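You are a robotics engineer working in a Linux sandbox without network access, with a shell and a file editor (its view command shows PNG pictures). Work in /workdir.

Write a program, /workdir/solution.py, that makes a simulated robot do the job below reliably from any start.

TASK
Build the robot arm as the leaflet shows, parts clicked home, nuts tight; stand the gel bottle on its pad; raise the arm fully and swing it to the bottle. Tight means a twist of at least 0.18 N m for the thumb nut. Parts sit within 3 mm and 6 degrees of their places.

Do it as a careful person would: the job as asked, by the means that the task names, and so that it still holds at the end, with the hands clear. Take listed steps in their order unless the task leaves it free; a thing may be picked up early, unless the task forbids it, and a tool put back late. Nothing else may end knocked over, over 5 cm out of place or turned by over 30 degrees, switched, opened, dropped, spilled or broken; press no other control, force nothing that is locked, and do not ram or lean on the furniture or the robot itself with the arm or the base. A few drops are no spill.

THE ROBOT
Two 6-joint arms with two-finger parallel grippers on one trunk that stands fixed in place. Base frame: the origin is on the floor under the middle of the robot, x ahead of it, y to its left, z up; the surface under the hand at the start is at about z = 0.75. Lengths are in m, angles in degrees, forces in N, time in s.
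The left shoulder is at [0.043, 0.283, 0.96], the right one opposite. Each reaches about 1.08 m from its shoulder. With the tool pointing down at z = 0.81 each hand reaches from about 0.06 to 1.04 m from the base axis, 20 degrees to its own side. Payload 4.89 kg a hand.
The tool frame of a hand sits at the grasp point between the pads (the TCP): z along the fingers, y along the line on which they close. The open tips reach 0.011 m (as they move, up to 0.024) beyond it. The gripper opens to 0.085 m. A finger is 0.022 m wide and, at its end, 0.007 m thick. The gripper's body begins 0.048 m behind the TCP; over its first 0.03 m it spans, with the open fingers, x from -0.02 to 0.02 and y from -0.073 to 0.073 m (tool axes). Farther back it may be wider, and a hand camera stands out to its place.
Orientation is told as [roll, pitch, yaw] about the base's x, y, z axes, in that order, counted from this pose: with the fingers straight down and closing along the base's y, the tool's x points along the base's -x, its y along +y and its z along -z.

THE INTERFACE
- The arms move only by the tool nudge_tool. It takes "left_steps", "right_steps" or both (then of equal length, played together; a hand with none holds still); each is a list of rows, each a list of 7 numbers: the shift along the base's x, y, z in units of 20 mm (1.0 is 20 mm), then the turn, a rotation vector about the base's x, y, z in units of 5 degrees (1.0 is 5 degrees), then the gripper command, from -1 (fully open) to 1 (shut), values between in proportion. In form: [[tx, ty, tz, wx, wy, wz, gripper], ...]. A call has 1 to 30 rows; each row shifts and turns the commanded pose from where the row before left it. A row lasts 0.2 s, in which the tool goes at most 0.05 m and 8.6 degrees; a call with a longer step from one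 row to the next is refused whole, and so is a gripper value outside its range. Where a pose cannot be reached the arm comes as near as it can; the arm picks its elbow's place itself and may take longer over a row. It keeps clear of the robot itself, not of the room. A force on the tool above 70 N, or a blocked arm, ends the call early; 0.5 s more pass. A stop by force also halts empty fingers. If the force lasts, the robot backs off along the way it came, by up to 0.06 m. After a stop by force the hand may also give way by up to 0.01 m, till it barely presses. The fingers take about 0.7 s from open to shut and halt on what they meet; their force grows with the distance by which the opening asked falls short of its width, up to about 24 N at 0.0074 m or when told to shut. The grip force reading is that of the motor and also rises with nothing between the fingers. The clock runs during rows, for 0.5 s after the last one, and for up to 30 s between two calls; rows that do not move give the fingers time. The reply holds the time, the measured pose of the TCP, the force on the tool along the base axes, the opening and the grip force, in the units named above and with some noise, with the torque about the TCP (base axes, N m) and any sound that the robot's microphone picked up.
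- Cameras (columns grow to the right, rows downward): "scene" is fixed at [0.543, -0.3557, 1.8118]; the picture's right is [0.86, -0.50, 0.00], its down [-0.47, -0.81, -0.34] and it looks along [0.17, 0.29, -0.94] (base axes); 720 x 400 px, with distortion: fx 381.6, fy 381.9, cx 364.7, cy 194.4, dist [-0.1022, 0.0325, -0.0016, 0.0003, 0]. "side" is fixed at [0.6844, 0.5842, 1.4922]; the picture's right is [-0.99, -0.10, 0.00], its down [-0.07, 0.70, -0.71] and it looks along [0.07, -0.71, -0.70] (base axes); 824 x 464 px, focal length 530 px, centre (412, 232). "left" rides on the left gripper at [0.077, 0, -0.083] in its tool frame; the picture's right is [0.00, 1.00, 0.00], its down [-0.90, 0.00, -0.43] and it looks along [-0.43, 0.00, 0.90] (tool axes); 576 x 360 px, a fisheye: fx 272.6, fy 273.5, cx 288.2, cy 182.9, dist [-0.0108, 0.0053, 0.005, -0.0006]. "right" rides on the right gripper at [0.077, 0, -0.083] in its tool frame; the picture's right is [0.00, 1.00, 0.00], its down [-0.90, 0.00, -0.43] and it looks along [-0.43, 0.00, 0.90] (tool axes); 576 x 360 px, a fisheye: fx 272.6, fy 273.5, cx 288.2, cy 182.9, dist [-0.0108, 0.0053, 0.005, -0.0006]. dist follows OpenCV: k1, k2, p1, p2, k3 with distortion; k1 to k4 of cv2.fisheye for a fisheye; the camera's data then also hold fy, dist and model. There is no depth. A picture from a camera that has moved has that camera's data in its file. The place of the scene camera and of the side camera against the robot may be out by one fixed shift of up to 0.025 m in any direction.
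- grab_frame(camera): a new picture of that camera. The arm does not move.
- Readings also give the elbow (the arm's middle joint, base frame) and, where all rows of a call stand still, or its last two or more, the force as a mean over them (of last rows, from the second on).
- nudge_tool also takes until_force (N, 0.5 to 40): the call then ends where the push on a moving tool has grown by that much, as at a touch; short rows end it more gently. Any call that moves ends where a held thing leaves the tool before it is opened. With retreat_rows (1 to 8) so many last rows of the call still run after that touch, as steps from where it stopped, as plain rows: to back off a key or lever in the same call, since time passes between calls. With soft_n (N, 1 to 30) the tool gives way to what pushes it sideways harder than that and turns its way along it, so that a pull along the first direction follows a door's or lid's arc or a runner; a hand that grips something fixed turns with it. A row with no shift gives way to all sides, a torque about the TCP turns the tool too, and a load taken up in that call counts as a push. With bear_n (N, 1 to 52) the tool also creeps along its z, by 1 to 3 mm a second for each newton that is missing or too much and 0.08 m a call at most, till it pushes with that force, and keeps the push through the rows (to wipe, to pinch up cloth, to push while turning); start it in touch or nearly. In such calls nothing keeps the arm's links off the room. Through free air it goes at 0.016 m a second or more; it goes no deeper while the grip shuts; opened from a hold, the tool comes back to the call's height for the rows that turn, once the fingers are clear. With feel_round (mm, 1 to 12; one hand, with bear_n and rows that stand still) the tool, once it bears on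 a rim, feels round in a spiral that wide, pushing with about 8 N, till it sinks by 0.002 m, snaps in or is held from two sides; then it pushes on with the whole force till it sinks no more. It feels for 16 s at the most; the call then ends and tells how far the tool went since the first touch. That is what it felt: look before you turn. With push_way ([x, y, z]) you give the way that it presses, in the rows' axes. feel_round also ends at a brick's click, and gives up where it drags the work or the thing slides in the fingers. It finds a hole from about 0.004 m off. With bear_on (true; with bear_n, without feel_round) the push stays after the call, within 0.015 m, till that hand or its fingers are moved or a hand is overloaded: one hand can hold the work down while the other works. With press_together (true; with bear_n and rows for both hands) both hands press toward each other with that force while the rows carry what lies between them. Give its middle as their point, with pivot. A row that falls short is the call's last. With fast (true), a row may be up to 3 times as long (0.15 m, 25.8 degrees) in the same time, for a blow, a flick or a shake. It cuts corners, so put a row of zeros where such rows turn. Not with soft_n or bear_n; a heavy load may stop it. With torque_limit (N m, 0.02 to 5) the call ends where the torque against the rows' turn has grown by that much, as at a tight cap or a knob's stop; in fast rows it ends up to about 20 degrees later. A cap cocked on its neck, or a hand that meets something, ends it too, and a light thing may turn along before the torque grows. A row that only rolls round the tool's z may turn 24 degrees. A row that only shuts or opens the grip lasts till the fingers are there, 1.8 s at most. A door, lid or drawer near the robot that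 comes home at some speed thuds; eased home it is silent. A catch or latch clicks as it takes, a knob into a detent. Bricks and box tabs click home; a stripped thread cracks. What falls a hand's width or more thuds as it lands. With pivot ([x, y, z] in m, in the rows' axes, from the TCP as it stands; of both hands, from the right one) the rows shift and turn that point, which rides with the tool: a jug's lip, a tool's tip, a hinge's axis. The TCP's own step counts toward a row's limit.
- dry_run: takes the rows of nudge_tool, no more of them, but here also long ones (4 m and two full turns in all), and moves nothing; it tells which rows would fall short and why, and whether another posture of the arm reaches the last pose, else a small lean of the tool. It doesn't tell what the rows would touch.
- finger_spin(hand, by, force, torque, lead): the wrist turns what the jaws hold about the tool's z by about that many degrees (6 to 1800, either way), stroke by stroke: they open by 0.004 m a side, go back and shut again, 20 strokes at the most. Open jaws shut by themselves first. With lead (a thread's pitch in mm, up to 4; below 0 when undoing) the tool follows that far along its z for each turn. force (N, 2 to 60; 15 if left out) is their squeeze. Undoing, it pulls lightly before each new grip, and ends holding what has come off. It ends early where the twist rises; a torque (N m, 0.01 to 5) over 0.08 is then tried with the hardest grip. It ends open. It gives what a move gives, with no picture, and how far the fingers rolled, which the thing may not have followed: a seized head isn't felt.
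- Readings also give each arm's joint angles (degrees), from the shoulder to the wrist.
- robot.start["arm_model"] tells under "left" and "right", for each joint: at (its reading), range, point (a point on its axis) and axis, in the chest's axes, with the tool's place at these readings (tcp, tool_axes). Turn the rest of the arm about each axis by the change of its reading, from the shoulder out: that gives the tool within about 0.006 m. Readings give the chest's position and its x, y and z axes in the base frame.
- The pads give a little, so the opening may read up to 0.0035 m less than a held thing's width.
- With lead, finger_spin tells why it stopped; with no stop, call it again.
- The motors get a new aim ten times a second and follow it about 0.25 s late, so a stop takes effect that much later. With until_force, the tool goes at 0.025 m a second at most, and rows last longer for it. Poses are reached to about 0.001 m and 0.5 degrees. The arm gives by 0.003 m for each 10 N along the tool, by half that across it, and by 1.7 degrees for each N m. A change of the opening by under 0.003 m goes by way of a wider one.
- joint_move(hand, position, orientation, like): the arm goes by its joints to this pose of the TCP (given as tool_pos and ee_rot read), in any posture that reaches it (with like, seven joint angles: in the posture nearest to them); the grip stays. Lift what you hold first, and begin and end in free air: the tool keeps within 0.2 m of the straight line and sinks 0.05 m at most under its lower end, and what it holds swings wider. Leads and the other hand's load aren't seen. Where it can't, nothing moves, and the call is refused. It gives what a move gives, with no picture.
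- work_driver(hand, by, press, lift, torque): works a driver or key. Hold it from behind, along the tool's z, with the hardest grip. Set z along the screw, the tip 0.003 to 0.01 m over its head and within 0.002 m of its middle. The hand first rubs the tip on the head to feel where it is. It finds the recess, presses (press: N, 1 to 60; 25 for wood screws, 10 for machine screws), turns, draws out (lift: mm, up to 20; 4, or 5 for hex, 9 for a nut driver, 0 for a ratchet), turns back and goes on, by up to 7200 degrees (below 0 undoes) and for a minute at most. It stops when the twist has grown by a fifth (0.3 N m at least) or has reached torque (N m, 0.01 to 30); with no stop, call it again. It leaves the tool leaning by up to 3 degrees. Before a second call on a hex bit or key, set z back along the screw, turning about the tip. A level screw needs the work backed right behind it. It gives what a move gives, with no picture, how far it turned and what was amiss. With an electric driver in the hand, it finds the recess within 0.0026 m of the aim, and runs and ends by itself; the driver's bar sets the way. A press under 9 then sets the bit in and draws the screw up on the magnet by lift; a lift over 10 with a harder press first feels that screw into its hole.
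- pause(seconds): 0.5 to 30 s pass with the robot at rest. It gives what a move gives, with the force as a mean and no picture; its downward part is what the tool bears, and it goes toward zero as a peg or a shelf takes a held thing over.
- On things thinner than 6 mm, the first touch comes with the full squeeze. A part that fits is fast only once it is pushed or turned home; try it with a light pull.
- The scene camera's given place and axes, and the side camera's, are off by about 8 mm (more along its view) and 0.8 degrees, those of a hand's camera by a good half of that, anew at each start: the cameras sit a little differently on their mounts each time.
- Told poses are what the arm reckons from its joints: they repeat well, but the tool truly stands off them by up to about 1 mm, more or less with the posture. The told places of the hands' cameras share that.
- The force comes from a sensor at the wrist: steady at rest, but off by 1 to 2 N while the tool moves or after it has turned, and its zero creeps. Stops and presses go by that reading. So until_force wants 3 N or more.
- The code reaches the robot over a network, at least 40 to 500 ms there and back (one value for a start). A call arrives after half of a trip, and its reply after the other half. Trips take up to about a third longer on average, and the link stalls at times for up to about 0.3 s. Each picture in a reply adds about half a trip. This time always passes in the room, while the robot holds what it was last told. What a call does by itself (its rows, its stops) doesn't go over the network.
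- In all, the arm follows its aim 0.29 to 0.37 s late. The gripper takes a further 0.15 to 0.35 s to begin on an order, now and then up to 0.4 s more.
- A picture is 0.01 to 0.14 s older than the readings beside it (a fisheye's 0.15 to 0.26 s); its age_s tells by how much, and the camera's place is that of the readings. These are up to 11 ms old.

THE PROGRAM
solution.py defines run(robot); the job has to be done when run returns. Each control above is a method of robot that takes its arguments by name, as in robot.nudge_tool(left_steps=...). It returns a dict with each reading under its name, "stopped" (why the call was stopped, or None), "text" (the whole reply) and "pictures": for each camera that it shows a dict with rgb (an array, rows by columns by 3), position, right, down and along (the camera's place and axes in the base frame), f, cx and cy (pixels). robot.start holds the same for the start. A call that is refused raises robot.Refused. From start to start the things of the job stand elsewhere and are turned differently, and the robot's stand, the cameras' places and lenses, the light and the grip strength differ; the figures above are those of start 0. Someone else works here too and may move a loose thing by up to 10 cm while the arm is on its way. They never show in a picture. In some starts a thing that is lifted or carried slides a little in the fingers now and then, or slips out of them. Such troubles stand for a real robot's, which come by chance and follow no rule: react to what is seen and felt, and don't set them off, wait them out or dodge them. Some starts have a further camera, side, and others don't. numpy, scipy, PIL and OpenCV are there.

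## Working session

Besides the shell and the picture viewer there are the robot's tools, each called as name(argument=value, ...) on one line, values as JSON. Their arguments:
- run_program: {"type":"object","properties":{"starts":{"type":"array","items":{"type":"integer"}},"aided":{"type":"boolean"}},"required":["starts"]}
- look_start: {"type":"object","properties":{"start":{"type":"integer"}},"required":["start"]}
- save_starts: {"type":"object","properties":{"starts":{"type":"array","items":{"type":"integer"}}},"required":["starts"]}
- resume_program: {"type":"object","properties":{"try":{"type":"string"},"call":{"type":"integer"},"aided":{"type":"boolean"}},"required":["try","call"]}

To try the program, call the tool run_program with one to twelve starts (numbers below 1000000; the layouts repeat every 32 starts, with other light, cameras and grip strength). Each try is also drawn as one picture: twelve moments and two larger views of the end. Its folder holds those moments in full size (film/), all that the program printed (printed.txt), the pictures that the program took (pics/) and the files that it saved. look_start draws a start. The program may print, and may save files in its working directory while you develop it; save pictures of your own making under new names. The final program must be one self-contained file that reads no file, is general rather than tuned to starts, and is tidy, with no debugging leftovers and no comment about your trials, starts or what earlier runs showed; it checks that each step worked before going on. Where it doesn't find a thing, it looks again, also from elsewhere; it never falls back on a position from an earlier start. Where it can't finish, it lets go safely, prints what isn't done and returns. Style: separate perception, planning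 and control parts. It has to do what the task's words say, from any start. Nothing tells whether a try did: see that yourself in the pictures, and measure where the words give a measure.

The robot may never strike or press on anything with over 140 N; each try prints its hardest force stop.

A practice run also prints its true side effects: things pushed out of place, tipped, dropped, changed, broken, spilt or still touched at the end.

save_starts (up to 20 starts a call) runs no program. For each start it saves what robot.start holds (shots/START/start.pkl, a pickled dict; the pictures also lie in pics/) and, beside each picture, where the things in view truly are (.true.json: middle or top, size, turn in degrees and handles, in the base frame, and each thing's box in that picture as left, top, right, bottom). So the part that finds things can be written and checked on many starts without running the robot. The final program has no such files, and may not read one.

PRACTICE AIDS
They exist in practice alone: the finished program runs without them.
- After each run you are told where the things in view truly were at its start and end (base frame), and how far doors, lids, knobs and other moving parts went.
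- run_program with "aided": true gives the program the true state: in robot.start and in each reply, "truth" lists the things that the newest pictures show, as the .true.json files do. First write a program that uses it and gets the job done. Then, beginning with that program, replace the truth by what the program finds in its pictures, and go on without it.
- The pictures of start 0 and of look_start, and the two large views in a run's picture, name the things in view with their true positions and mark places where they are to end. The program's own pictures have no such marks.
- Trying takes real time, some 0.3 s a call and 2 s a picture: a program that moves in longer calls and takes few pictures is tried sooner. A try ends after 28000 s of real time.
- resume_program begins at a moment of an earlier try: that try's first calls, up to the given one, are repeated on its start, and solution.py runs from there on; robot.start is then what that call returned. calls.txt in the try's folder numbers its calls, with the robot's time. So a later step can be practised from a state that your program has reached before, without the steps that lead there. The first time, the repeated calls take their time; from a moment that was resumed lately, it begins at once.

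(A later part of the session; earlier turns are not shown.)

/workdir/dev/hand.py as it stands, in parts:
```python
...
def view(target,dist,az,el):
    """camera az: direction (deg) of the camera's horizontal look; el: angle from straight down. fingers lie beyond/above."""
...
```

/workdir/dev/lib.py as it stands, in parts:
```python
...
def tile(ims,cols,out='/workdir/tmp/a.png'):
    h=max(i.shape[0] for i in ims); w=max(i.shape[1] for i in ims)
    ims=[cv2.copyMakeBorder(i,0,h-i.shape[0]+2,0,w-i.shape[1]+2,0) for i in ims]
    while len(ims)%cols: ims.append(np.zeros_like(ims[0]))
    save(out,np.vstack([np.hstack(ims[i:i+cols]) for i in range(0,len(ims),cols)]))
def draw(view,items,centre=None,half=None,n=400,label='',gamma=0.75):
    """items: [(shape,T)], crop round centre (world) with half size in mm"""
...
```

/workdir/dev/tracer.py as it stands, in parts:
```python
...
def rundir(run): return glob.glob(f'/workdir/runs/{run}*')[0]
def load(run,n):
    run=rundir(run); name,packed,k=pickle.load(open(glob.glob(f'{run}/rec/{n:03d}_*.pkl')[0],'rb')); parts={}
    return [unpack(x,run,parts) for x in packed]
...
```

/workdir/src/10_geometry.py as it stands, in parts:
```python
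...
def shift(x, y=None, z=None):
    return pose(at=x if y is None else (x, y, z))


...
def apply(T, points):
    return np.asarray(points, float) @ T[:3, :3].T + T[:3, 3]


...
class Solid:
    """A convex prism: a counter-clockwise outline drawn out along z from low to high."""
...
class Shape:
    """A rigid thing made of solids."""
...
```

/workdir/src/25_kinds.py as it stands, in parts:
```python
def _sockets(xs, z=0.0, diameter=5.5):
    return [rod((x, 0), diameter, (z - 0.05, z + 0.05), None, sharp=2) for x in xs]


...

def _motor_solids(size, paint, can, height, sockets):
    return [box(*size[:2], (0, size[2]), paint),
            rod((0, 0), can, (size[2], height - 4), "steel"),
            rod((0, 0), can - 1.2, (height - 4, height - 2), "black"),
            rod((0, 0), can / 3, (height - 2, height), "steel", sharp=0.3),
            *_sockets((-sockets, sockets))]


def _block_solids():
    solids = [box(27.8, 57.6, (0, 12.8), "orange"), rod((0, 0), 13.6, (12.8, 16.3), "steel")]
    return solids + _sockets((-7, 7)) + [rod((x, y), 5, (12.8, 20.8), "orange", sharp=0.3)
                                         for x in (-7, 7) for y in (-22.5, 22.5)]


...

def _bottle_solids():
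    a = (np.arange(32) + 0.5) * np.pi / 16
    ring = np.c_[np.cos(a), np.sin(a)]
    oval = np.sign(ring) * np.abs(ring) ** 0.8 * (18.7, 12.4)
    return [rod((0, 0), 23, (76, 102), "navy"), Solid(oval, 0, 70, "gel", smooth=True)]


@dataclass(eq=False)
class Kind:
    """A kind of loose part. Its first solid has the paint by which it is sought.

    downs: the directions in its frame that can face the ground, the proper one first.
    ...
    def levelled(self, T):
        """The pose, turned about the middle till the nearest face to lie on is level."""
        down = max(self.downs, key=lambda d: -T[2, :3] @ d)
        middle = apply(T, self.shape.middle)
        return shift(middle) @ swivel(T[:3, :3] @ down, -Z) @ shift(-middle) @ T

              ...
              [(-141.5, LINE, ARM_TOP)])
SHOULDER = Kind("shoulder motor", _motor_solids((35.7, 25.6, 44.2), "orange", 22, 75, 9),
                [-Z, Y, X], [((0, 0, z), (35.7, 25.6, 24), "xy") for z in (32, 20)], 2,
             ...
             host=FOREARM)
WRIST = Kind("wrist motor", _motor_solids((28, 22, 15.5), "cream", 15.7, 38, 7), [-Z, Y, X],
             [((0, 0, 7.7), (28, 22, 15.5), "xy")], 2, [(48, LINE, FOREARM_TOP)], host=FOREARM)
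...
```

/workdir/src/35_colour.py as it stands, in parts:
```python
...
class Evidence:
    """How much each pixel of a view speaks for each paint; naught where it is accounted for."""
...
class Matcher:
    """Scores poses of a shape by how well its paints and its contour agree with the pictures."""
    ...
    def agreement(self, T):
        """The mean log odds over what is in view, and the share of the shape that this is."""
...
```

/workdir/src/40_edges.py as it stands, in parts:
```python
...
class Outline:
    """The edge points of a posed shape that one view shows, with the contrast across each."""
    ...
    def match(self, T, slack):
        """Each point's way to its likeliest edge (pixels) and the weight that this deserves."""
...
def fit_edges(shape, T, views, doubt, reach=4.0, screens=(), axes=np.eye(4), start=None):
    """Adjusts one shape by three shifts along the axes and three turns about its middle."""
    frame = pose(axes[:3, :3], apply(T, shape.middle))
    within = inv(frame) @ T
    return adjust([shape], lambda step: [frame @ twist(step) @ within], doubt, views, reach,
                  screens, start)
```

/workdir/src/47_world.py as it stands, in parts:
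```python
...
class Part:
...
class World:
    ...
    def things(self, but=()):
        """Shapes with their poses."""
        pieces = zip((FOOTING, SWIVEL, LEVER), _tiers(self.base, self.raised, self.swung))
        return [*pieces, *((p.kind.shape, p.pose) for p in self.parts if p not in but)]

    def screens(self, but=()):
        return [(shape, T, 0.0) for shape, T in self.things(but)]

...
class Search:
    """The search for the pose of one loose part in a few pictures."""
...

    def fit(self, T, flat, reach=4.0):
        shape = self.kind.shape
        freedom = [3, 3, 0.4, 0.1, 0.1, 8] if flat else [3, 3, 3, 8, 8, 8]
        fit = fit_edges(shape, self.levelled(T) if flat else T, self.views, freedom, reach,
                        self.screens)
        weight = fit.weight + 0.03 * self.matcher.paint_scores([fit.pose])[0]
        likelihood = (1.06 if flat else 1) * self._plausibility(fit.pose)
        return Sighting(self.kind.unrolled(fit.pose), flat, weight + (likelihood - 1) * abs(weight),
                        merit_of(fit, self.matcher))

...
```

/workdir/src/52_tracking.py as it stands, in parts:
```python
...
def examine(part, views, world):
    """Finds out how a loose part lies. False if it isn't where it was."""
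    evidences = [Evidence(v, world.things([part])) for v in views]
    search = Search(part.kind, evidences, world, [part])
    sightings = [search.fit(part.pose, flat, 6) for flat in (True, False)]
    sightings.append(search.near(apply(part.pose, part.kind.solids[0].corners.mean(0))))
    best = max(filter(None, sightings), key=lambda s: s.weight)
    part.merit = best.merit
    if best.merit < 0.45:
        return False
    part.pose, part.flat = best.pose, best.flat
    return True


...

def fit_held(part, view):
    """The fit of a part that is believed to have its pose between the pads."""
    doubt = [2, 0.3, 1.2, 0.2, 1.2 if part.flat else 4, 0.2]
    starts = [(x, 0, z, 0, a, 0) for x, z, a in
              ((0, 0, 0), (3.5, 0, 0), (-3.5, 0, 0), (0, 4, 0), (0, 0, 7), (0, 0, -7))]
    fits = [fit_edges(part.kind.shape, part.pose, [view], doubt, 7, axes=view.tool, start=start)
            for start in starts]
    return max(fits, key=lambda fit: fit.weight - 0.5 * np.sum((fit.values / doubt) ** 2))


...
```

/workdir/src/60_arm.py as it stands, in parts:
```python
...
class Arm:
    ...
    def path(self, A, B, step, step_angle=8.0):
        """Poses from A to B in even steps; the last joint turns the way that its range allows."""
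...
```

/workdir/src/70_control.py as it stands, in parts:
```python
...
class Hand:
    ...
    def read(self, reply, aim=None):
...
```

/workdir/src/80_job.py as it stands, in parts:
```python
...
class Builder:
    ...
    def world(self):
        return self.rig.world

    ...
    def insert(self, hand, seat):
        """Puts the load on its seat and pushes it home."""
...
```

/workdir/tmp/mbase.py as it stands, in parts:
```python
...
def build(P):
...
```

```bash
cd /workdir; cut -c1-150 runs/020*/log.txt | grep -v 'plan_transfer' | sed -n 1,185p | awk '{ $1=$1 };1'
```

```text
145 === shoulder motor t=198 clock=320
149 #2 examine True shoulder motor [672. 148. 797.] yaw -16 tilt 0 flat moved 0.7 merit 0.55
151 #4 correction [-0.4 0.3 0. 0. -0. -0.5]
153 feel False [0.2 0.3 0.1 0.1 0.3 0.4] F [0. 0.6 -0.3]
154 grip 35.9
157 #5 fit_held [0.1 0.4 0.1 0. -0.8 0. ] support 0.35
157 SAY Setback: the shoulder motor doesn't sit in the fingers as it should
159 feel True [0.1 0.3 9.8 0. 0.1 -0.2] F [0.6 -0.3 1. ]
162 === shoulder motor t=232 clock=363
166 #7 examine True shoulder motor [808. 28. 797.] yaw -1 tilt 0 flat moved 0.4 merit 0.65
168 #9 correction [0.3 0. -0.1 -0. -0. 0.7]
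170 feel False [-0.3 0. -0.2 0. 0.1 0.2] F [-0.2 0.2 -0.1]
171 grip 35.9
173 ! stopped in row 8 (right hand): the held thing left the tool; the commanded pose is now the
173 SAY Setback: the shoulder motor slipped out of the fingers
175 === shoulder motor t=249 clock=389
184 #10 track_base True [0.3 0.5 0.1 0.2] joints 0.0 0.1
184 #11 find_parts missing [] shoulder motor [808. 28. 797.] yaw -1 tilt 0 flat 0.77
190 #13 examine True shoulder motor [809. 28. 797.] yaw -0 tilt 0 flat moved 0.3 merit 0.64
192 #15 correction [-0.5 0. -0. 0. -0. 0.5]
194 feel False [-0. 0.1 -0. 0.5 -0.1 0.4] F [-0.2 0. -0.3]
195 grip 35.9
198 #16 fit_held [0.4 0.4 -0.4 0.1 -0.7 0. ] support 0.38
198 #17 track_base True [-0.5 0.4 -0.4 -0.1] joints 0.1 0.2
198 #18 sight_seat [0. 0. 0. 0. 0. 0.]
199 above [0.2 0.2 17.1 -0.1 -0. -0.1]
200 ! stopped in row 7 (right hand): the force on the tool changed by as much as was asked; the heard: snap
200 feel True [-0.7 0.5 2.5 -0.1 -0.4 -0.1] F [-1.1 -0.3 -2.5]
204 #19 track_base True [-0. -0.1 -0.1 0. ] joints 0.1 0.2
204 #20 misfit inf
209 #21 track_base True [0.4 -0.5 0.2 0. ] joints -0.0 -0.0
209 #22 misfit 0.5
209 === pose_arm (0, 0)
213 #24 track_base True [-0. 0. 0.3 -0.1] joints -0.2 -0.1
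213 #25 track_base True [-0. -0. 0. 0.] joints -0.2 -0.1
213 #23 read_joints True [-0. 0. 0.3 -0.1] joints -0.2 -0.1
213 === forearm t=317 clock=490
217 #27 examine True forearm [618. -269. 777.] yaw -90 tilt 0 moved 0.5 merit 0.61
219 #29 correction [-0.2 -0.1 0. 0. 0.2 -0.1]
221 feel False [0.1 -0.3 -0.2 0. 0.1 0.2] F [-0.3 0.2 0.1]
222 grip 27.9
225 #30 fit_held [-0.3 0.4 -0.9 -0. 0.2 0.1] support 0.49
225 #31 track_base True [-0.6 -0.2 -0. 0.1] joints -0.2 0.0
225 #32 sight_seat [0. 0. 0. 0. 0. 0.]
226 above [0.5 -0. 33.8 0.1 0.1 0. ]
227 feel True [0.3 -0.3 3.5 0. 0.1 0. ] F [0.2 0.6 -0.4]
228 press 8 [0.5 -0.2 1.2 -0.1 0. 0. ] F [-0.8 0.6 7.8]
232 #33 track_base True [0.2 0.4 0.1 -0.1] joints 0.3 -0.2
232 #34 misfit 0.5
232 === thumb nut t=348 clock=530
236 #37 examine True thumb nut [695. 65. 767.] yaw 113 tilt 0 flat moved 0.9 merit 0.75
238 #39 correction [0.2 0.5 0. -0. 0. -0.1]
240 feel False [-0.3 0.4 0.3 -0. -0.2 0.1] F [-0.4 0.1 0. ]
241 grip 25.3
244 #40 fit_held [0.3 0.3 -0. 0. -0. 0. ] support 0.52
244 #41 track_base True [-0.3 0.1 -0.5 0.1] joints 0.3 -0.1
244 #42 sight_seat [0. 0. 0. 0. 0. 0.]
245 above [-0. -0.6 22.5 -0. -0.1 -0. ]
246 feel True [-0.3 -0.4 8.4 -0.1 -0.1 -0. ] F [1. 0.2 0.8]
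247 press 8 [-0.2 -0.3 6.4 -0.2 -0.1 -0. ] F [-3.7 -2.3 8.1]
248 ! fingers rolled: 1070.0
248 spin False [-0.1 -0.5 3.7] F [4.8 -1.8 0.7] roll 149
249 ! fingers rolled: 900.0
249 spin False [-1. -0.5 2.7] F [5.5 -1.8 0.5] roll 149
250 ! the twist at the wrist rose to the torque asked for fingers rolled: 202.0
250 spin True [-2.3 -0.6 2.1] F [1.5 -0.9 0.1] roll 17
253 #43 track_base True [0.2 0.4 -0.1 -0. ] joints 0.2 -0.0
253 #44 misfit inf
257 #45 track_base True [0.3 -0.5 0.3 -0. ] joints 0.1 0.1
257 #46 misfit 0.2
257 === thumb nut t=562 clock=748
261 #48 examine True thumb nut [612. 238. 757.] yaw -66 tilt 0 flat moved 0.8 merit 0.89
263 #50 correction [0.2 0.5 0.1 -0. -0. -0. ]
265 feel False [-0. 0.4 0. -0. -0.3 0. ] F [-0.4 -0.5 0.2]
266 grip 24.3
269 #51 fit_held [0.2 0.2 -0.3 0. -0.2 0. ] support 0.52
269 #52 track_base True [-0.5 0.2 -0.3 0.1] joints 0.4 -0.2
269 #53 sight_seat [0. 0. 0. 0. 0. 0.]
270 above [0.2 -0.5 21.6 0.3 0. -0.3]
271 feel True [-0.3 -0.2 11.5 -0.1 -0.2 0.2] F [0.2 0.2 -0.5]
272 press 8 [-0.7 -0.8 6. 0.2 -0.1 0.1] F [-4.9 -2.3 8.6]
273 ! fingers rolled: 1060.0
273 spin False [-1.8 -0.8 4.2] F [4.8 -1.5 0.5] roll 151
274 ! fingers rolled: 900.0
274 spin False [-2.9 -0. 1.3] F [4.3 -1.6 0.5] roll 150
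275 ! the twist at the wrist rose to the torque asked for fingers rolled: 202.0
275 spin True [-2.6 -0.4 0.8] F [1.2 -0.7 -0.5] roll 18
278 #54 track_base True [-0. 0.3 0. -0.1] joints 0.5 0.4
278 #55 misfit inf
282 #56 track_base True [0.3 -0.5 0.1 -0. ] joints -0.0 0.1
282 #57 misfit 0.5
282 === gripper block t=917 clock=968
286 #59 examine True gripper block [773. 246. 760.] yaw 66 tilt 0 flat moved 0.8 merit 0.79
288 #61 correction [0.2 -0.7 0. -0. 0. 0.2]
290 feel False [0. -0.3 0. -0.2 -0.1 0.1] F [-0.1 0.7 0.5]
291 grip 58.0
294 #62 fit_held [0.5 0.5 0.1 0. -0.3 -0. ] support 0.63
294 #63 track_base True [0.5 0.6 0.1 0.1] joints -0.4 -0.0
294 #64 sight_seat [0. 0.2 0. -0. -0. 0.1]
295 above [-0.3 -0.6 19. 0. -0. 0. ]
296 ! stopped in row 7 (right hand): the force on the tool changed by as much as was asked; the heard: snap
296 feel True [-0.2 -0.3 3.9 -0.2 -0.2 0.1] F [-0.1 0.1 -1.6]
300 #65 track_base True [-0. -0. 0.1 -0. ] joints 0.1 -0.0
300 #66 misfit 0.9
300 === wrist motor t=970 clock=1011
304 #68 examine True wrist motor [739. 71. 779.] yaw 120 tilt 0 flat moved 0.7 merit 0.74
306 #70 correction [-0.1 0.3 0. -0. -0. 0.1]
308 feel False [0.1 0.1 0.3 -0.1 0. 0.3] F [-0.3 -0.1 -0.1]
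309 grip 22.0
312 #71 fit_held [1.1 0.2 -0. -0. 0.4 0. ] support 0.34
312 SAY Setback: the wrist motor doesn't sit in the fingers as it should
314 feel True [0.3 0.8 14. -0.1 -0.1 0.5] F [0.4 0.3 1.2]
317 === wrist motor t=1022 clock=1054
322 #73 examine True wrist motor [736. -251. 792.] yaw 0 tilt 2 moved 3.5 merit 0.78
324 #75 correction [-0.2 0.2 0. 0.2 -0.6 -0.2]
326 feel False [-0.1 -0.1 -0.2 0.1 0.2 -0.2] F [-0.2 -0.5 0.2]
327 grip 22.0
330 #76 fit_held [-0.2 0. -0.5 -0. -1.1 0. ] support 0.46
331 feel True [0. -0.3 4.6 -0. -0.5 -0.1] F [0.2 0.4 0.5]
333 === wrist motor t=1059 clock=1092
337 #78 examine True wrist motor [652. -464. 769.] yaw -30 tilt 0 flat moved 0.3 merit 0.76
339 #80 correction [0.1 -0. 0. -0. -0. 0.6]
341 feel False [0.3 -0.2 0.3 -0.2 -0.3 0.1] F [0. 0.2 0. ]
342 grip 22.0
345 #81 fit_held [0.4 0.3 0.5 -0. -0.4 0. ] support 0.43
345 #82 track_base True [-0.5 -0.3 0.2 -0.1] joints 0.2 0.1
345 #83 sight_seat [-0. 0.2 -0. 0. -0. -0.3]
346 above [-0.7 0.1 17. 0.1 -0. 0.3]
347 ! stopped in row 7 (right hand): the force on the tool changed by as much as was asked; the heard: snap
347 feel True [-0.3 0.4 1.2 0.8 -0. 0.3] F [0.6 0.5 -0.3]
351 #84 track_base True [-0.3 -0.1 -0.4 0.1] joints 0.2 0.1
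351 #85 misfit 0.6
351 === jaw t=1092 clock=1132
355 #88 examine True jaw [576. 11. 766.] yaw 103 tilt 0 flat moved 0.4 merit 0.91
357 #90 correction [-0.3 0.6 0. 0. 0. -0.2]
359 feel False [-0.5 0.5 0.5 -0.1 -0.2 -0. ] F [-0.2 -0.3 -0.1]
360 grip 13.1
364 #91 fit_held [0.2 0.5 -0. 0. -0.1 0. ] support 0.58
364 #92 track_base True [0.4 -0.3 0. 0. ] joints 0.2 -0.2
364 #93 sight_seat [-0. 0.1 0. -0. 0. 0. ]
365 above [-0.4 -0.5 18.1 -0.1 -0.2 -0.2]
366 ! stopped in row 7 (right hand): the force on the tool changed by as much as was asked; the heard: snap
366 feel True [-0.4 -0.4 1.8 -0.1 0.3 -0.2] F [0.8 -0.3 1.2]
370 #94 track_base True [0.1 -0.1 -0.1 0. ] joints 0.1 0.0
370 #95 misfit 0.2
370 === jaw t=1142 clock=1182
374 #97 examine True jaw [551. -120. 757.] yaw -98 tilt 0 flat moved 0.5 merit 0.93
376 #99 correction [-0.5 0.2 0. -0. 0. -0.6]
378 feel False [-0.6 0.4 0.2 0.3 0.1 0.2] F [0.1 0.4 0.5]
379 grip 12.7
382 #100 fit_held [0.1 0.2 0.2 0. -0.2 -0. ] support 0.45
382 #101 track_base True [-0.6 0. 0.2 0.2] joints 0.1 0.2
382 #102 sight_seat [0.4 -0.2 -0. 0. -0. 0. ]
383 above [0.3 -0.6 17.2 0.1 0.3 -0. ]
384 ! stopped in row 7 (right hand): the force on the tool changed by as much as was asked; the heard: snap
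384 feel True [0.4 0.3 2.8 -0.3 0.3 -0. ] F [0.9 1.3 1.1]
388 #103 track_base True [0.1 0. -0.1 -0.1] joints 0.2 0.3
388 #104 misfit 1.6
388 === gel bottle t=1185 clock=1226
392 #106 examine False gel bottle [719. -572. 801.] yaw -50 tilt 0 flat moved 0.0 merit 0.32
392 SAY Setback: the gel bottle isn't where it was
393 === gel bottle t=1196 clock=1239
401 #107 track_base True [-0.1 0.6 0.1 -0.1] joints 0.0 0.2
401 #108 find_parts missing [] gel bottle [719. -572. 801.] yaw 129 tilt 0 flat 0.62
405 #110 examine False gel bottle [719. -572. 801.] yaw 129 tilt 0 flat moved 0.0 merit 0.35
405 SAY Setback: the gel bottle isn't where it was
406 === gel bottle t=1229 clock=1273
414 #111 track_base True [-0.1 0.1 0.1 -0. ] joints 0.1 0.2
414 #112 find_parts missing [] gel bottle [719. -572. 801.] yaw 129 tilt 0 flat 0.61
418 #114 examine False gel bottle [719. -572. 801.] yaw 129 tilt 0 flat moved 0.0 merit 0.36
418 SAY Setback: the gel bottle isn't where it was
419 === gel bottle t=1261 clock=1308
427 #115 track_base True [0.3 -0.1 0. 0. ] joints 0.0 0.3
427 #116 find_parts missing [] gel bottle [719. -572. 801.] yaw 129 tilt 0 flat 0.61
431 #118 examine False gel bottle [719. -572. 801.] yaw 129 tilt 0 flat moved 0.0 merit 0.37
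431 SAY Setback: the gel bottle isn't where it was
432 === gel bottle t=1288 clock=1343
440 #119 track_base True [-0.4 0.2 -0.1 -0. ] joints 0.0 0.2
440 #120 find_parts missing [] gel bottle [719. -572. 801.] yaw 130 tilt 0 flat 0.63
444 #122 examine False gel bottle [719. -572. 801.] yaw 130 tilt 0 flat moved 0.0 merit 0.35
444 SAY Setback: the gel bottle isn't where it was
445 === gel bottle t=1316 clock=1377
453 #123 track_base True [0. -0.2 0.1 -0. ] joints 0.0 0.2
453 #124 find_parts missing ['gel bottle']
484 #125 find_parts missing [] gel bottle [719. -572. 801.] yaw -61 tilt 0 flat 0.73 3s
```

```bash
cd /workdir && cat > tmp/show.py <<'EOF'
import sys; sys.path.insert(0,'/workdir/dev')
from tracer import *
ims=[]; run=None
for a in sys.argv[1:]:
    if ':' in a: run,a=a.split(':')
    n=int(a); name=glob.glob(f'{rundir(run)}/rec/{n:03d}_*')[0].split('/')[-1][4:-4]
    args=load(run,n)
    if name in('track_base','read_joints'):
        w,views=args[:2]; getattr(lib,name)(*args)
        ims+=[draw(v,w.things(),None,None,720,f'#{n}') for v in views]; continue
    part,views=args[:2]
    if not isinstance(views,list): views=[views]
    T=part.pose
    if name=='fit_held': T=fit_held(*args).pose
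    if name=='examine': T=Search(part.kind,[Evidence(v) for v in views],args[2],[part]).fit(T,part.flat,6).pose if not examine(*args) else part.pose
    ims+=[draw(v,[(part.kind.shape,T)],apply(T,part.kind.shape.middle),part.kind.shape.radius*1.2+6,360,f'{run}#{n} {name}') for v in views]
tile(ims,4 if ims[0].shape[1]<400 else 2)
EOF
OMP_NUM_THREADS=1 python tmp/show.py 020:5 71 106 20 44 68
```

```text
(no output)
```

View /workdir/tmp/a.png

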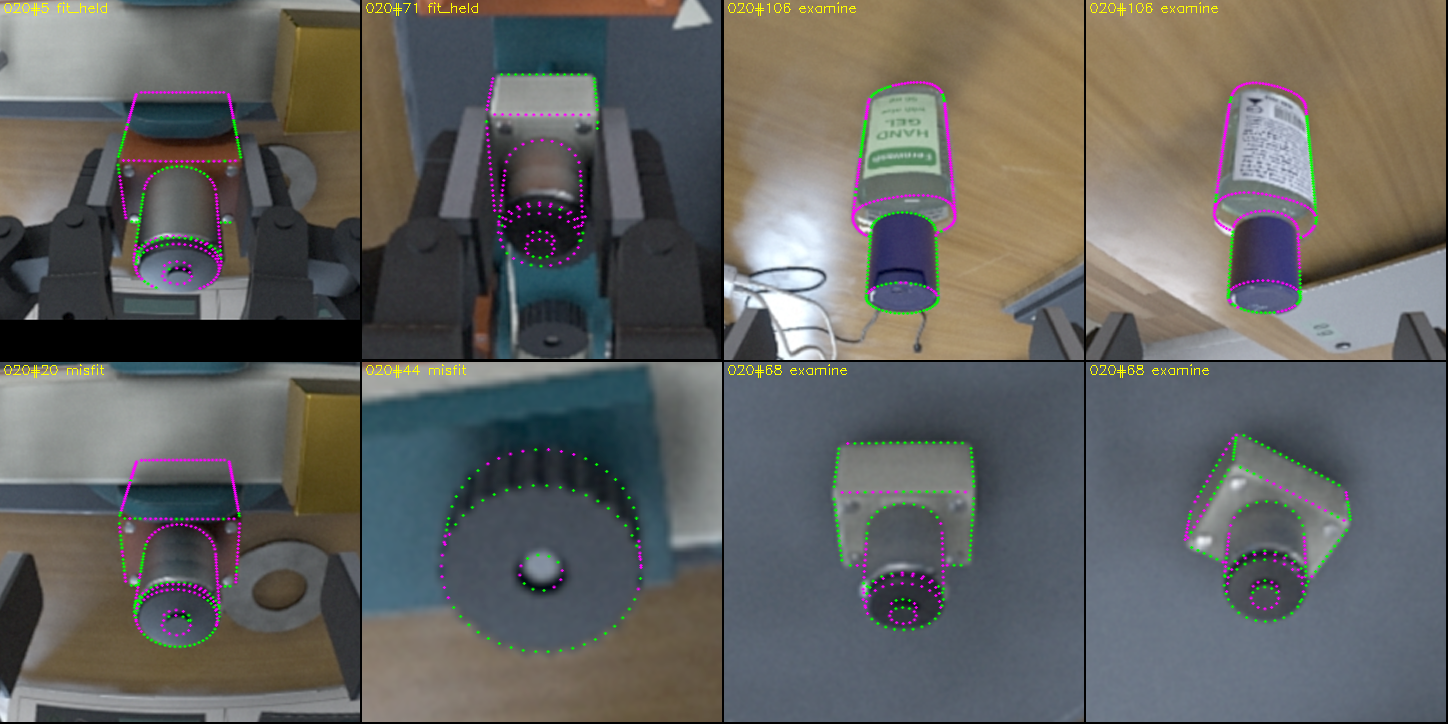

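```bash
cd /workdir && cat > tmp/z.py <<'EOF'
import sys; sys.path.insert(0,'/workdir/dev')
from tracer import *
ims=[]
for run,n,at,half in (('020',2,(0,0,62),22),('020',7,(0,0,62),22),('020',78,(0,0,28),18),('020',106,(0,0,52),60)):
    part,views,w=load(run,n); examine(part,views,w)
    ims+=[draw(v,[],apply(part.pose,at),half,360,f'#{n}') for v in views]
tile(ims,4)
EOF
OMP_NUM_THREADS=1 python tmp/z.py
```

```text
(no output)
```

View /workdir/tmp/a.png

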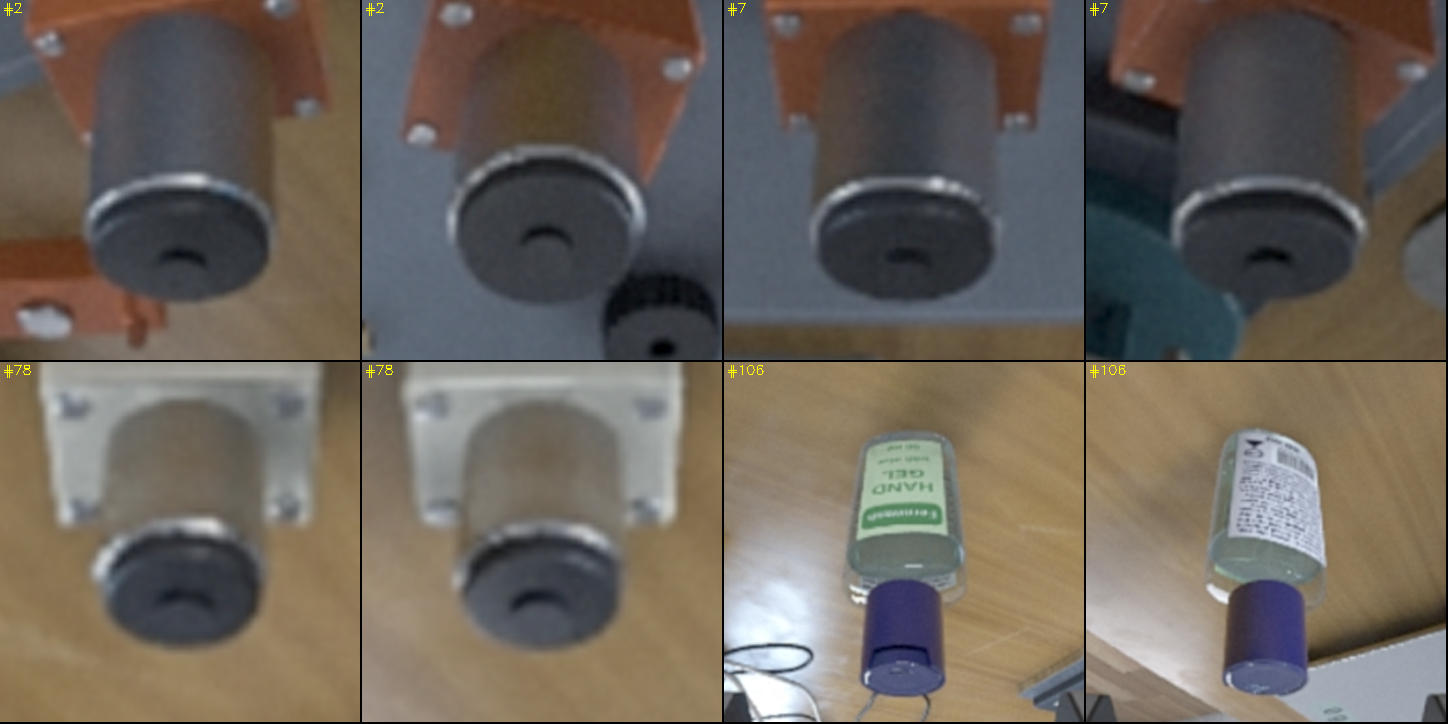

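```bash
cd /workdir && cat > dev/tune.py <<'EOF'
from tracer import *
def tune(build,P,cases,rounds=3,steps=(1.6,0.8,0.4,0.2),free=None):
    """cases: (T,views,screens,doubt). maximises edge support"""
    P=dict(P); poses=[c[0] for c in cases]
    def score(P):
        sh=Shape(build(**P),1.0); f=w=0
        for T,c in zip(poses,cases):
            for v in c[1]:
                o=Outline(sh,T,v,3,c[2]); f+=o.match(T,0.9)[1].sum(); w+=o.trust.sum()
        return f-0.3*w,f/w
    for _ in range(rounds):
        sh=Shape(build(**P),1.0)
        poses=[fit_edges(sh,T,c[1],c[3],3,c[2]).pose for T,c in zip(poses,cases)]
        best=score(P)
        for k in free or P:
            for d in steps:
                for s in (d,-d):
                    Q=dict(P); Q[k]+=s; q=score(Q)
                    if q>best: best,P=q,Q; break
        print(f'{best[1]:.3f}',{k:round(v,1) for k,v in P.items()},flush=True)
    return P,poses
def cases_of(run,ns):
    out=[]
    for n in ns:
        part,views,w=load(run,n); examine(part,views,w)
        out.append((part.pose,views,w.screens([part]),[2,2,0.3,0.1,0.1,3]))
    return out
EOF
cat > tmp/t1.py <<'EOF'
import sys; sys.path.insert(0,'/workdir/dev')
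from tune import *
def motor(a,b,h,d1,h1,d2,h2,d3,h3):
    return [box(a,b,(0,h),'orange'),rod((0,0),d1,(h,h1),'steel'),rod((0,0),d2,(h1,h2),'black'),rod((0,0),d3,(h2,h3),'black')]
ims=[]
def show(build,P,poses,cs):
    sh=Shape(build(**P),1.0)
    ims.extend(draw(v,[(sh,poses[0])],apply(poses[0],sh.middle),sh.radius*1.1,360) for v in cs[0][1])
cs=cases_of('020',(2,7,13)); P,poses=tune(motor,dict(a=35.7,b=25.6,h=44.2,d1=22,h1=71,d2=20,h2=73,d3=5.5,h3=75),cs); show(motor,P,poses,cs)
cs=cases_of('020',(68,78)); P,poses=tune(motor,dict(a=28,b=22,h=15.5,d1=15.7,h1=34,d2=14.2,h2=36,d3=5.5,h3=38),cs); show(motor,P,poses,cs)
def bottle(a,b,e,z0,z1,d,c0,c1):
    t=(np.arange(32)+0.5)*np.pi/16; ring=np.c_[np.cos(t),np.sin(t)]
    return [rod((0,0),d,(c0,c1),'navy'),Solid(np.sign(ring)*np.abs(ring)**(e/10)*(a/2,b/2),z0,z1,'gel',smooth=True)]
cs=cases_of('020',(106,110,114)); P,poses=tune(bottle,dict(a=35.4,b=22.8,e=8,z0=2,z1=63,d=23,c0=76,c1=102),cs); show(bottle,P,poses,cs)
tile(ims,3)
EOF
time OMP_NUM_THREADS=1 python tmp/t1.py; python - <<'EOF'
import json,glob
for t in json.load(open('/workdir/shots/7/pics/000_scene.true.json'))['things']:
    if 'motor' in t['name'] or 'bottle' in t['name'] or 'press' in t['name'] or 'nut' in t['name']: print(t['name'],t.get('size'),t.get('foot_top_z'))
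EOF
```

```text
0.506 {'a': 35.5, 'b': 25.2, 'h': 44.2, 'd1': 22.4, 'h1': 70.0, 'd2': 20.2, 'h2': 73, 'd3': 4.7, 'h3': 74.8}
0.519 {'a': 35.7, 'b': 25.2, 'h': 44.2, 'd1': 22.8, 'h1': 70.0, 'd2': 20.2, 'h2': 73, 'd3': 4.9, 'h3': 74.8}
0.519 {'a': 35.7, 'b': 25.0, 'h': 44.2, 'd1': 22.8, 'h1': 70.0, 'd2': 20.2, 'h2': 73, 'd3': 4.9, 'h3': 74.8}
0.560 {'a': 28.2, 'b': 21.6, 'h': 15.5, 'd1': 16.3, 'h1': 32.8, 'd2': 14.2, 'h2': 35.8, 'd3': 5.7, 'h3': 37.8}
0.579 {'a': 28.2, 'b': 21.6, 'h': 15.7, 'd1': 16.5, 'h1': 32.6, 'd2': 14.2, 'h2': 35.8, 'd3': 5.9, 'h3': 39.0}
0.581 {'a': 28.2, 'b': 21.6, 'h': 15.7, 'd1': 16.5, 'h1': 32.6, 'd2': 14.2, 'h2': 35.8, 'd3': 5.9, 'h3': 38.8}
0.405 {'a': 36.0, 'b': 22.4, 'e': 8, 'z0': 2, 'z1': 64.4, 'd': 22.6, 'c0': 76.8, 'c1': 102}
0.424 {'a': 36.2, 'b': 22.4, 'e': 8, 'z0': 2, 'z1': 66.0, 'd': 22.6, 'c0': 76.8, 'c1': 102}
0.427 {'a': 36.2, 'b': 22.4, 'e': 8, 'z0': 1.8, 'z1': 66.0, 'd': 22.6, 'c0': 76.8, 'c1': 102}
hand gel bottle [0.038, 0.025, 0.089] [0.75, 0.839]
orange shoulder motor [0.036, 0.026, 0.075] [0.76, 0.835]
thumb nut [0.025, 0.025, 0.014] [0.75, 0.764]
thumb nut [0.025, 0.025, 0.014] [0.76, 0.774]
cream wrist motor [0.028, 0.022, 0.038] [0.76, 0.798]
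real	0m39.640s
user	0m35.212s
sys	0m0.172s
```

View /workdir/tmp/a.png

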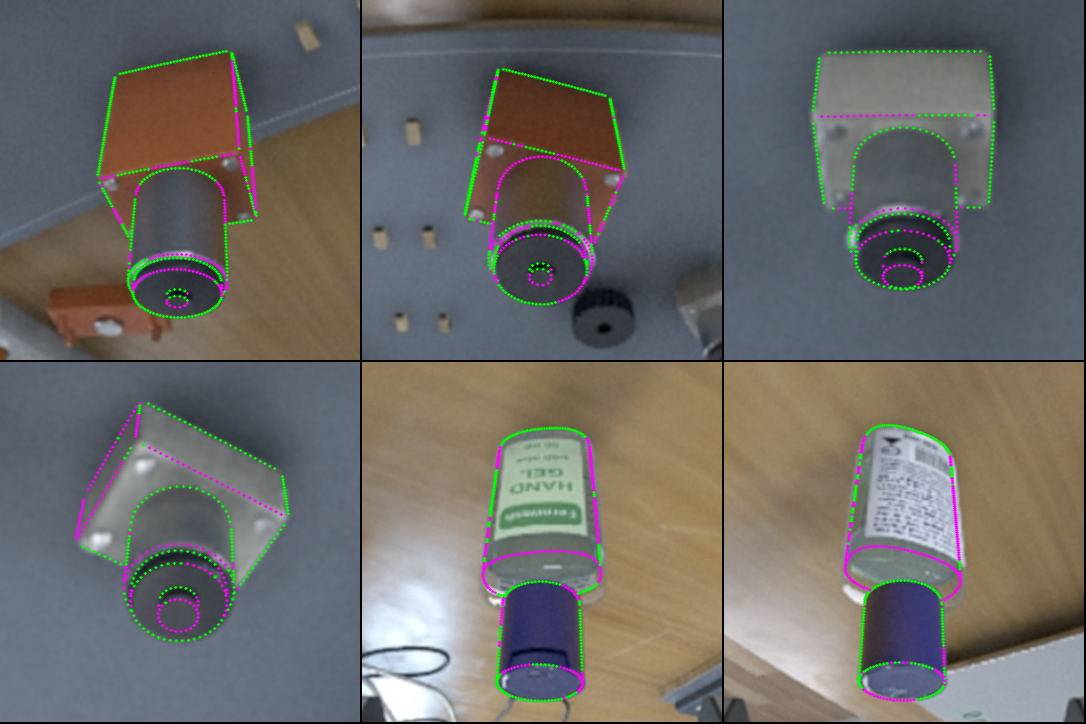

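```bash
cd /workdir && python - <<'EOF'
p='src/25_kinds.py'; s=open(p).read()
a=s.index('def _motor_solids'); b=s.index('def _block_solids')
s=s[:a]+'''def _motor_solids(size, paint, can, height, sockets):
    return [box(*size[:2], (0, size[2]), paint),
            rod((0, 0), can, (size[2], height - 5), "steel", sharp=0.6),
            rod((0, 0), can - 2.4, (height - 5, height - 2), "black"),
            rod((0, 0), 5.4, (height - 2, height), "black", sharp=0.3),
            *_sockets((-sockets, sockets))]


'''+s[b:]
s=s.replace('_motor_solids((35.7, 25.6, 44.2), "orange", 22, 75, 9)','_motor_solids((35.7, 25.3, 44.2), "orange", 22.6, 75, 9)')
s=s.replace('_motor_solids((28, 22, 15.5), "cream", 15.7, 38, 7)','_motor_solids((28, 21.7, 15.6), "cream", 16.5, 37.8, 7)')
a=s.index('def _bottle_solids'); b=s.index('@dataclass(eq=False)\nclass Kind')
s=s[:a]+'''def _bottle_solids():
    """The cap, the gel as it shows through the clear bottle, and the bottle's empty top."""
    a = (np.arange(32) + 0.5) * np.pi / 16
    ring = np.c_[np.cos(a), np.sin(a)]
    oval = np.sign(ring) * np.abs(ring) ** 0.8 * (18.1, 11.3)
    return [rod((0, 0), 22.6, (76.8, 102), "navy"),
            Solid(oval, 0, 63, "gel", smooth=True, sharp=0.5),
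            Solid(oval, 63, 72, None, smooth=True, sharp=0)]


'''+s[b:]
open(p,'w').write(s)
p='src/52_tracking.py'; s=open(p).read()
s=s.replace('''def fit_held(part, view):''','''def fit_held(part, view, world):''').replace('''    fits = [fit_edges(part.kind.shape, part.pose, [view], doubt, 7, axes=view.tool, start=start)
            for start in starts]''','''    fits = [fit_edges(part.kind.shape, part.pose, [view], doubt, 7, world.screens([part]),
                      view.tool, start) for start in starts]''')
s=s.replace('''    best = max(filter(None, sightings), key=lambda s: s.weight)
''','''    best = max(filter(None, sightings), key=lambda s: s.weight)
    if not best.flat and search.lies_flat(best.pose):
        best = search.fit(best.pose, True, 3)
''')
open(p,'w').write(s)
p='src/47_world.py'; s=open(p).read()
s=s.replace('''    def fit(self, T, flat, reach=4.0):''','''    def lies_flat(self, T):
        corners = self.kind.shape.corners
        return np.abs(apply(self.levelled(T), corners) - apply(T, corners)).max() < 1.8

    def fit(self, T, flat, reach=4.0):''')
open(p,'w').write(s)
p='src/80_job.py'; s=open(p).read()
s=s.replace("fit_held(part, view)","fit_held(part, view, self.world)")
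open(p,'w').write(s)
EOF
cat > tmp/sep.py <<'EOF'
import sys; sys.path.insert(0,'/workdir/dev')
from tracer import *
def recs(name,runs):
    for run in runs:
        for f in sorted(glob.glob(f'{rundir(run)}/rec/*_{name}.pkl')):
            n=int(f.split('/')[-1][:3])
            if run=='019' and n>54 or run=='020' and n>114: continue
            yield run,n,load(run,n)
runs=['019','020']
print('examine: true support/paint | moved-away false')
for run,n,(part,views,w) in recs('examine',runs):
    ev=[Evidence(v,w.things([part])) for v in views]; s=Search(part.kind,ev,w,[part]); examine(part,views,w)
    ag=s.matcher.agreement(part.pose)[0]; out=f'{part.kind.name[-7:]} {part.merit-0.2*min(ag,1.2):.2f}/{ag:.1f} |'
    for d in ((70,0),(-40,60),(-30,-70)):
        q=Part(part.kind,shift(*d,0)@part.pose); w2=copy.copy(w)
        examine(q,views,w2); s2=Search(part.kind,[Evidence(v,w.things()) for v in views],w,[]); out+=f' {q.merit:.2f}'
    print(out,end=' ; ' if n%2 else '\n',flush=True)
print('\nmisfit')
prev=None
for run,n,(part,views,w) in recs('misfit',runs):
    def ev(views):
        f=fit_edges(part.kind.shape,part.pose,views,[.7,.7,4,2,2,1],4,w.screens([part]),part.pose)
        return f'{f.support:.2f}/{Matcher(part.kind.shape,[Evidence(v) for v in views]).agreement(f.pose)[0]:.1f}(n{f.wanted:.0f})'
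    print(part.kind.name[-7:],len(views),ev(views),'absent',ev(prev[1]) if prev and prev[0] is not part.kind else '',end=' ; ')
    prev=(part.kind,views)
EOF
time OMP_NUM_THREADS=1 python tmp/sep.py
```

```text
examine: true support/paint | moved-away false
cell 0.65/1.6 | -0.26 -0.36 -0.33
cell 0.73/1.5 | -0.35 -0.35 -0.36
cell 0.72/1.1 | -0.35 -0.38 -0.34 ; cell 0.66/1.2 | -0.36 -0.37 -0.34 ; y cover 0.59/0.1 | -0.16 -0.32 -0.31
rweight 0.57/0.6 | -0.39 -0.34 -0.38 ; r motor 0.55/0.3 | -0.32 -0.33 -0.36
r motor 0.57/0.2 | -0.32 -0.34 -0.36
r motor 0.55/0.3 | -0.32 -0.34 -0.37
r motor 0.62/0.4 | -0.34 -0.32 -0.28 ; r motor 0.61/0.4 | -0.34 -0.33 -0.28 ; forearm 0.66/-0.3 | -0.22 -0.29 0.38 ; umb nut 0.51/1.7 | -0.35 -0.39 -0.39 ; umb nut 0.65/1.3 | -0.38 -0.39 -0.35
r block 0.55/1.3 | -0.22 -0.38 -0.34 ; t motor 0.58/1.8 | -0.38 -0.38 -0.31
t motor 0.58/1.8 | -0.27 -0.17 -0.21 ; t motor 0.68/1.0 | -0.38 -0.36 -0.39
jaw 0.67/2.1 | -0.39 -0.29 -0.33
jaw 0.69/2.3 | -0.39 -0.20 -0.27 ;  bottle 0.50/-0.2 | -0.34 -0.34 -0.36
 bottle 0.49/-0.1 | -0.34 -0.34 -0.37
 bottle 0.53/-0.1 | -0.34 -0.34 -0.37

misfit
cell 1 0.66/1.3(n135) absent  ; cell 1 0.64/1.6(n136) absent  ; y cover 1 0.58/0.5(n456) absent 0.08/-2.0(n445) ; rweight 1 0.80/0.4(n87) absent 0.19/-1.7(n71) ; r motor 1 0.50/-1.0(n148) absent 0.07/-1.9(n155) ; r motor 2 0.61/-0.0(n370) absent  ; forearm 1 0.61/-0.2(n264) absent 0.20/-1.4(n308) ; umb nut 1 0.54/-1.3(n65) absent 0.11/-2.0(n47) ; umb nut 2 0.53/1.1(n125) absent  ; umb nut 1 0.60/-1.3(n66) absent  ; umb nut 2 0.52/0.5(n125) absent  ; r block 1 0.75/0.2(n165) absent 0.09/-2.0(n191) ; t motor 1 0.58/1.2(n117) absent 0.14/-2.0(n108) ; jaw 1 0.75/1.5(n114) absent 0.22/-1.8(n134) ; jaw 1 0.65/1.0(n122) absent  ; 
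real	1m4.498s
user	0m45.478s
sys	0m0.286s
```

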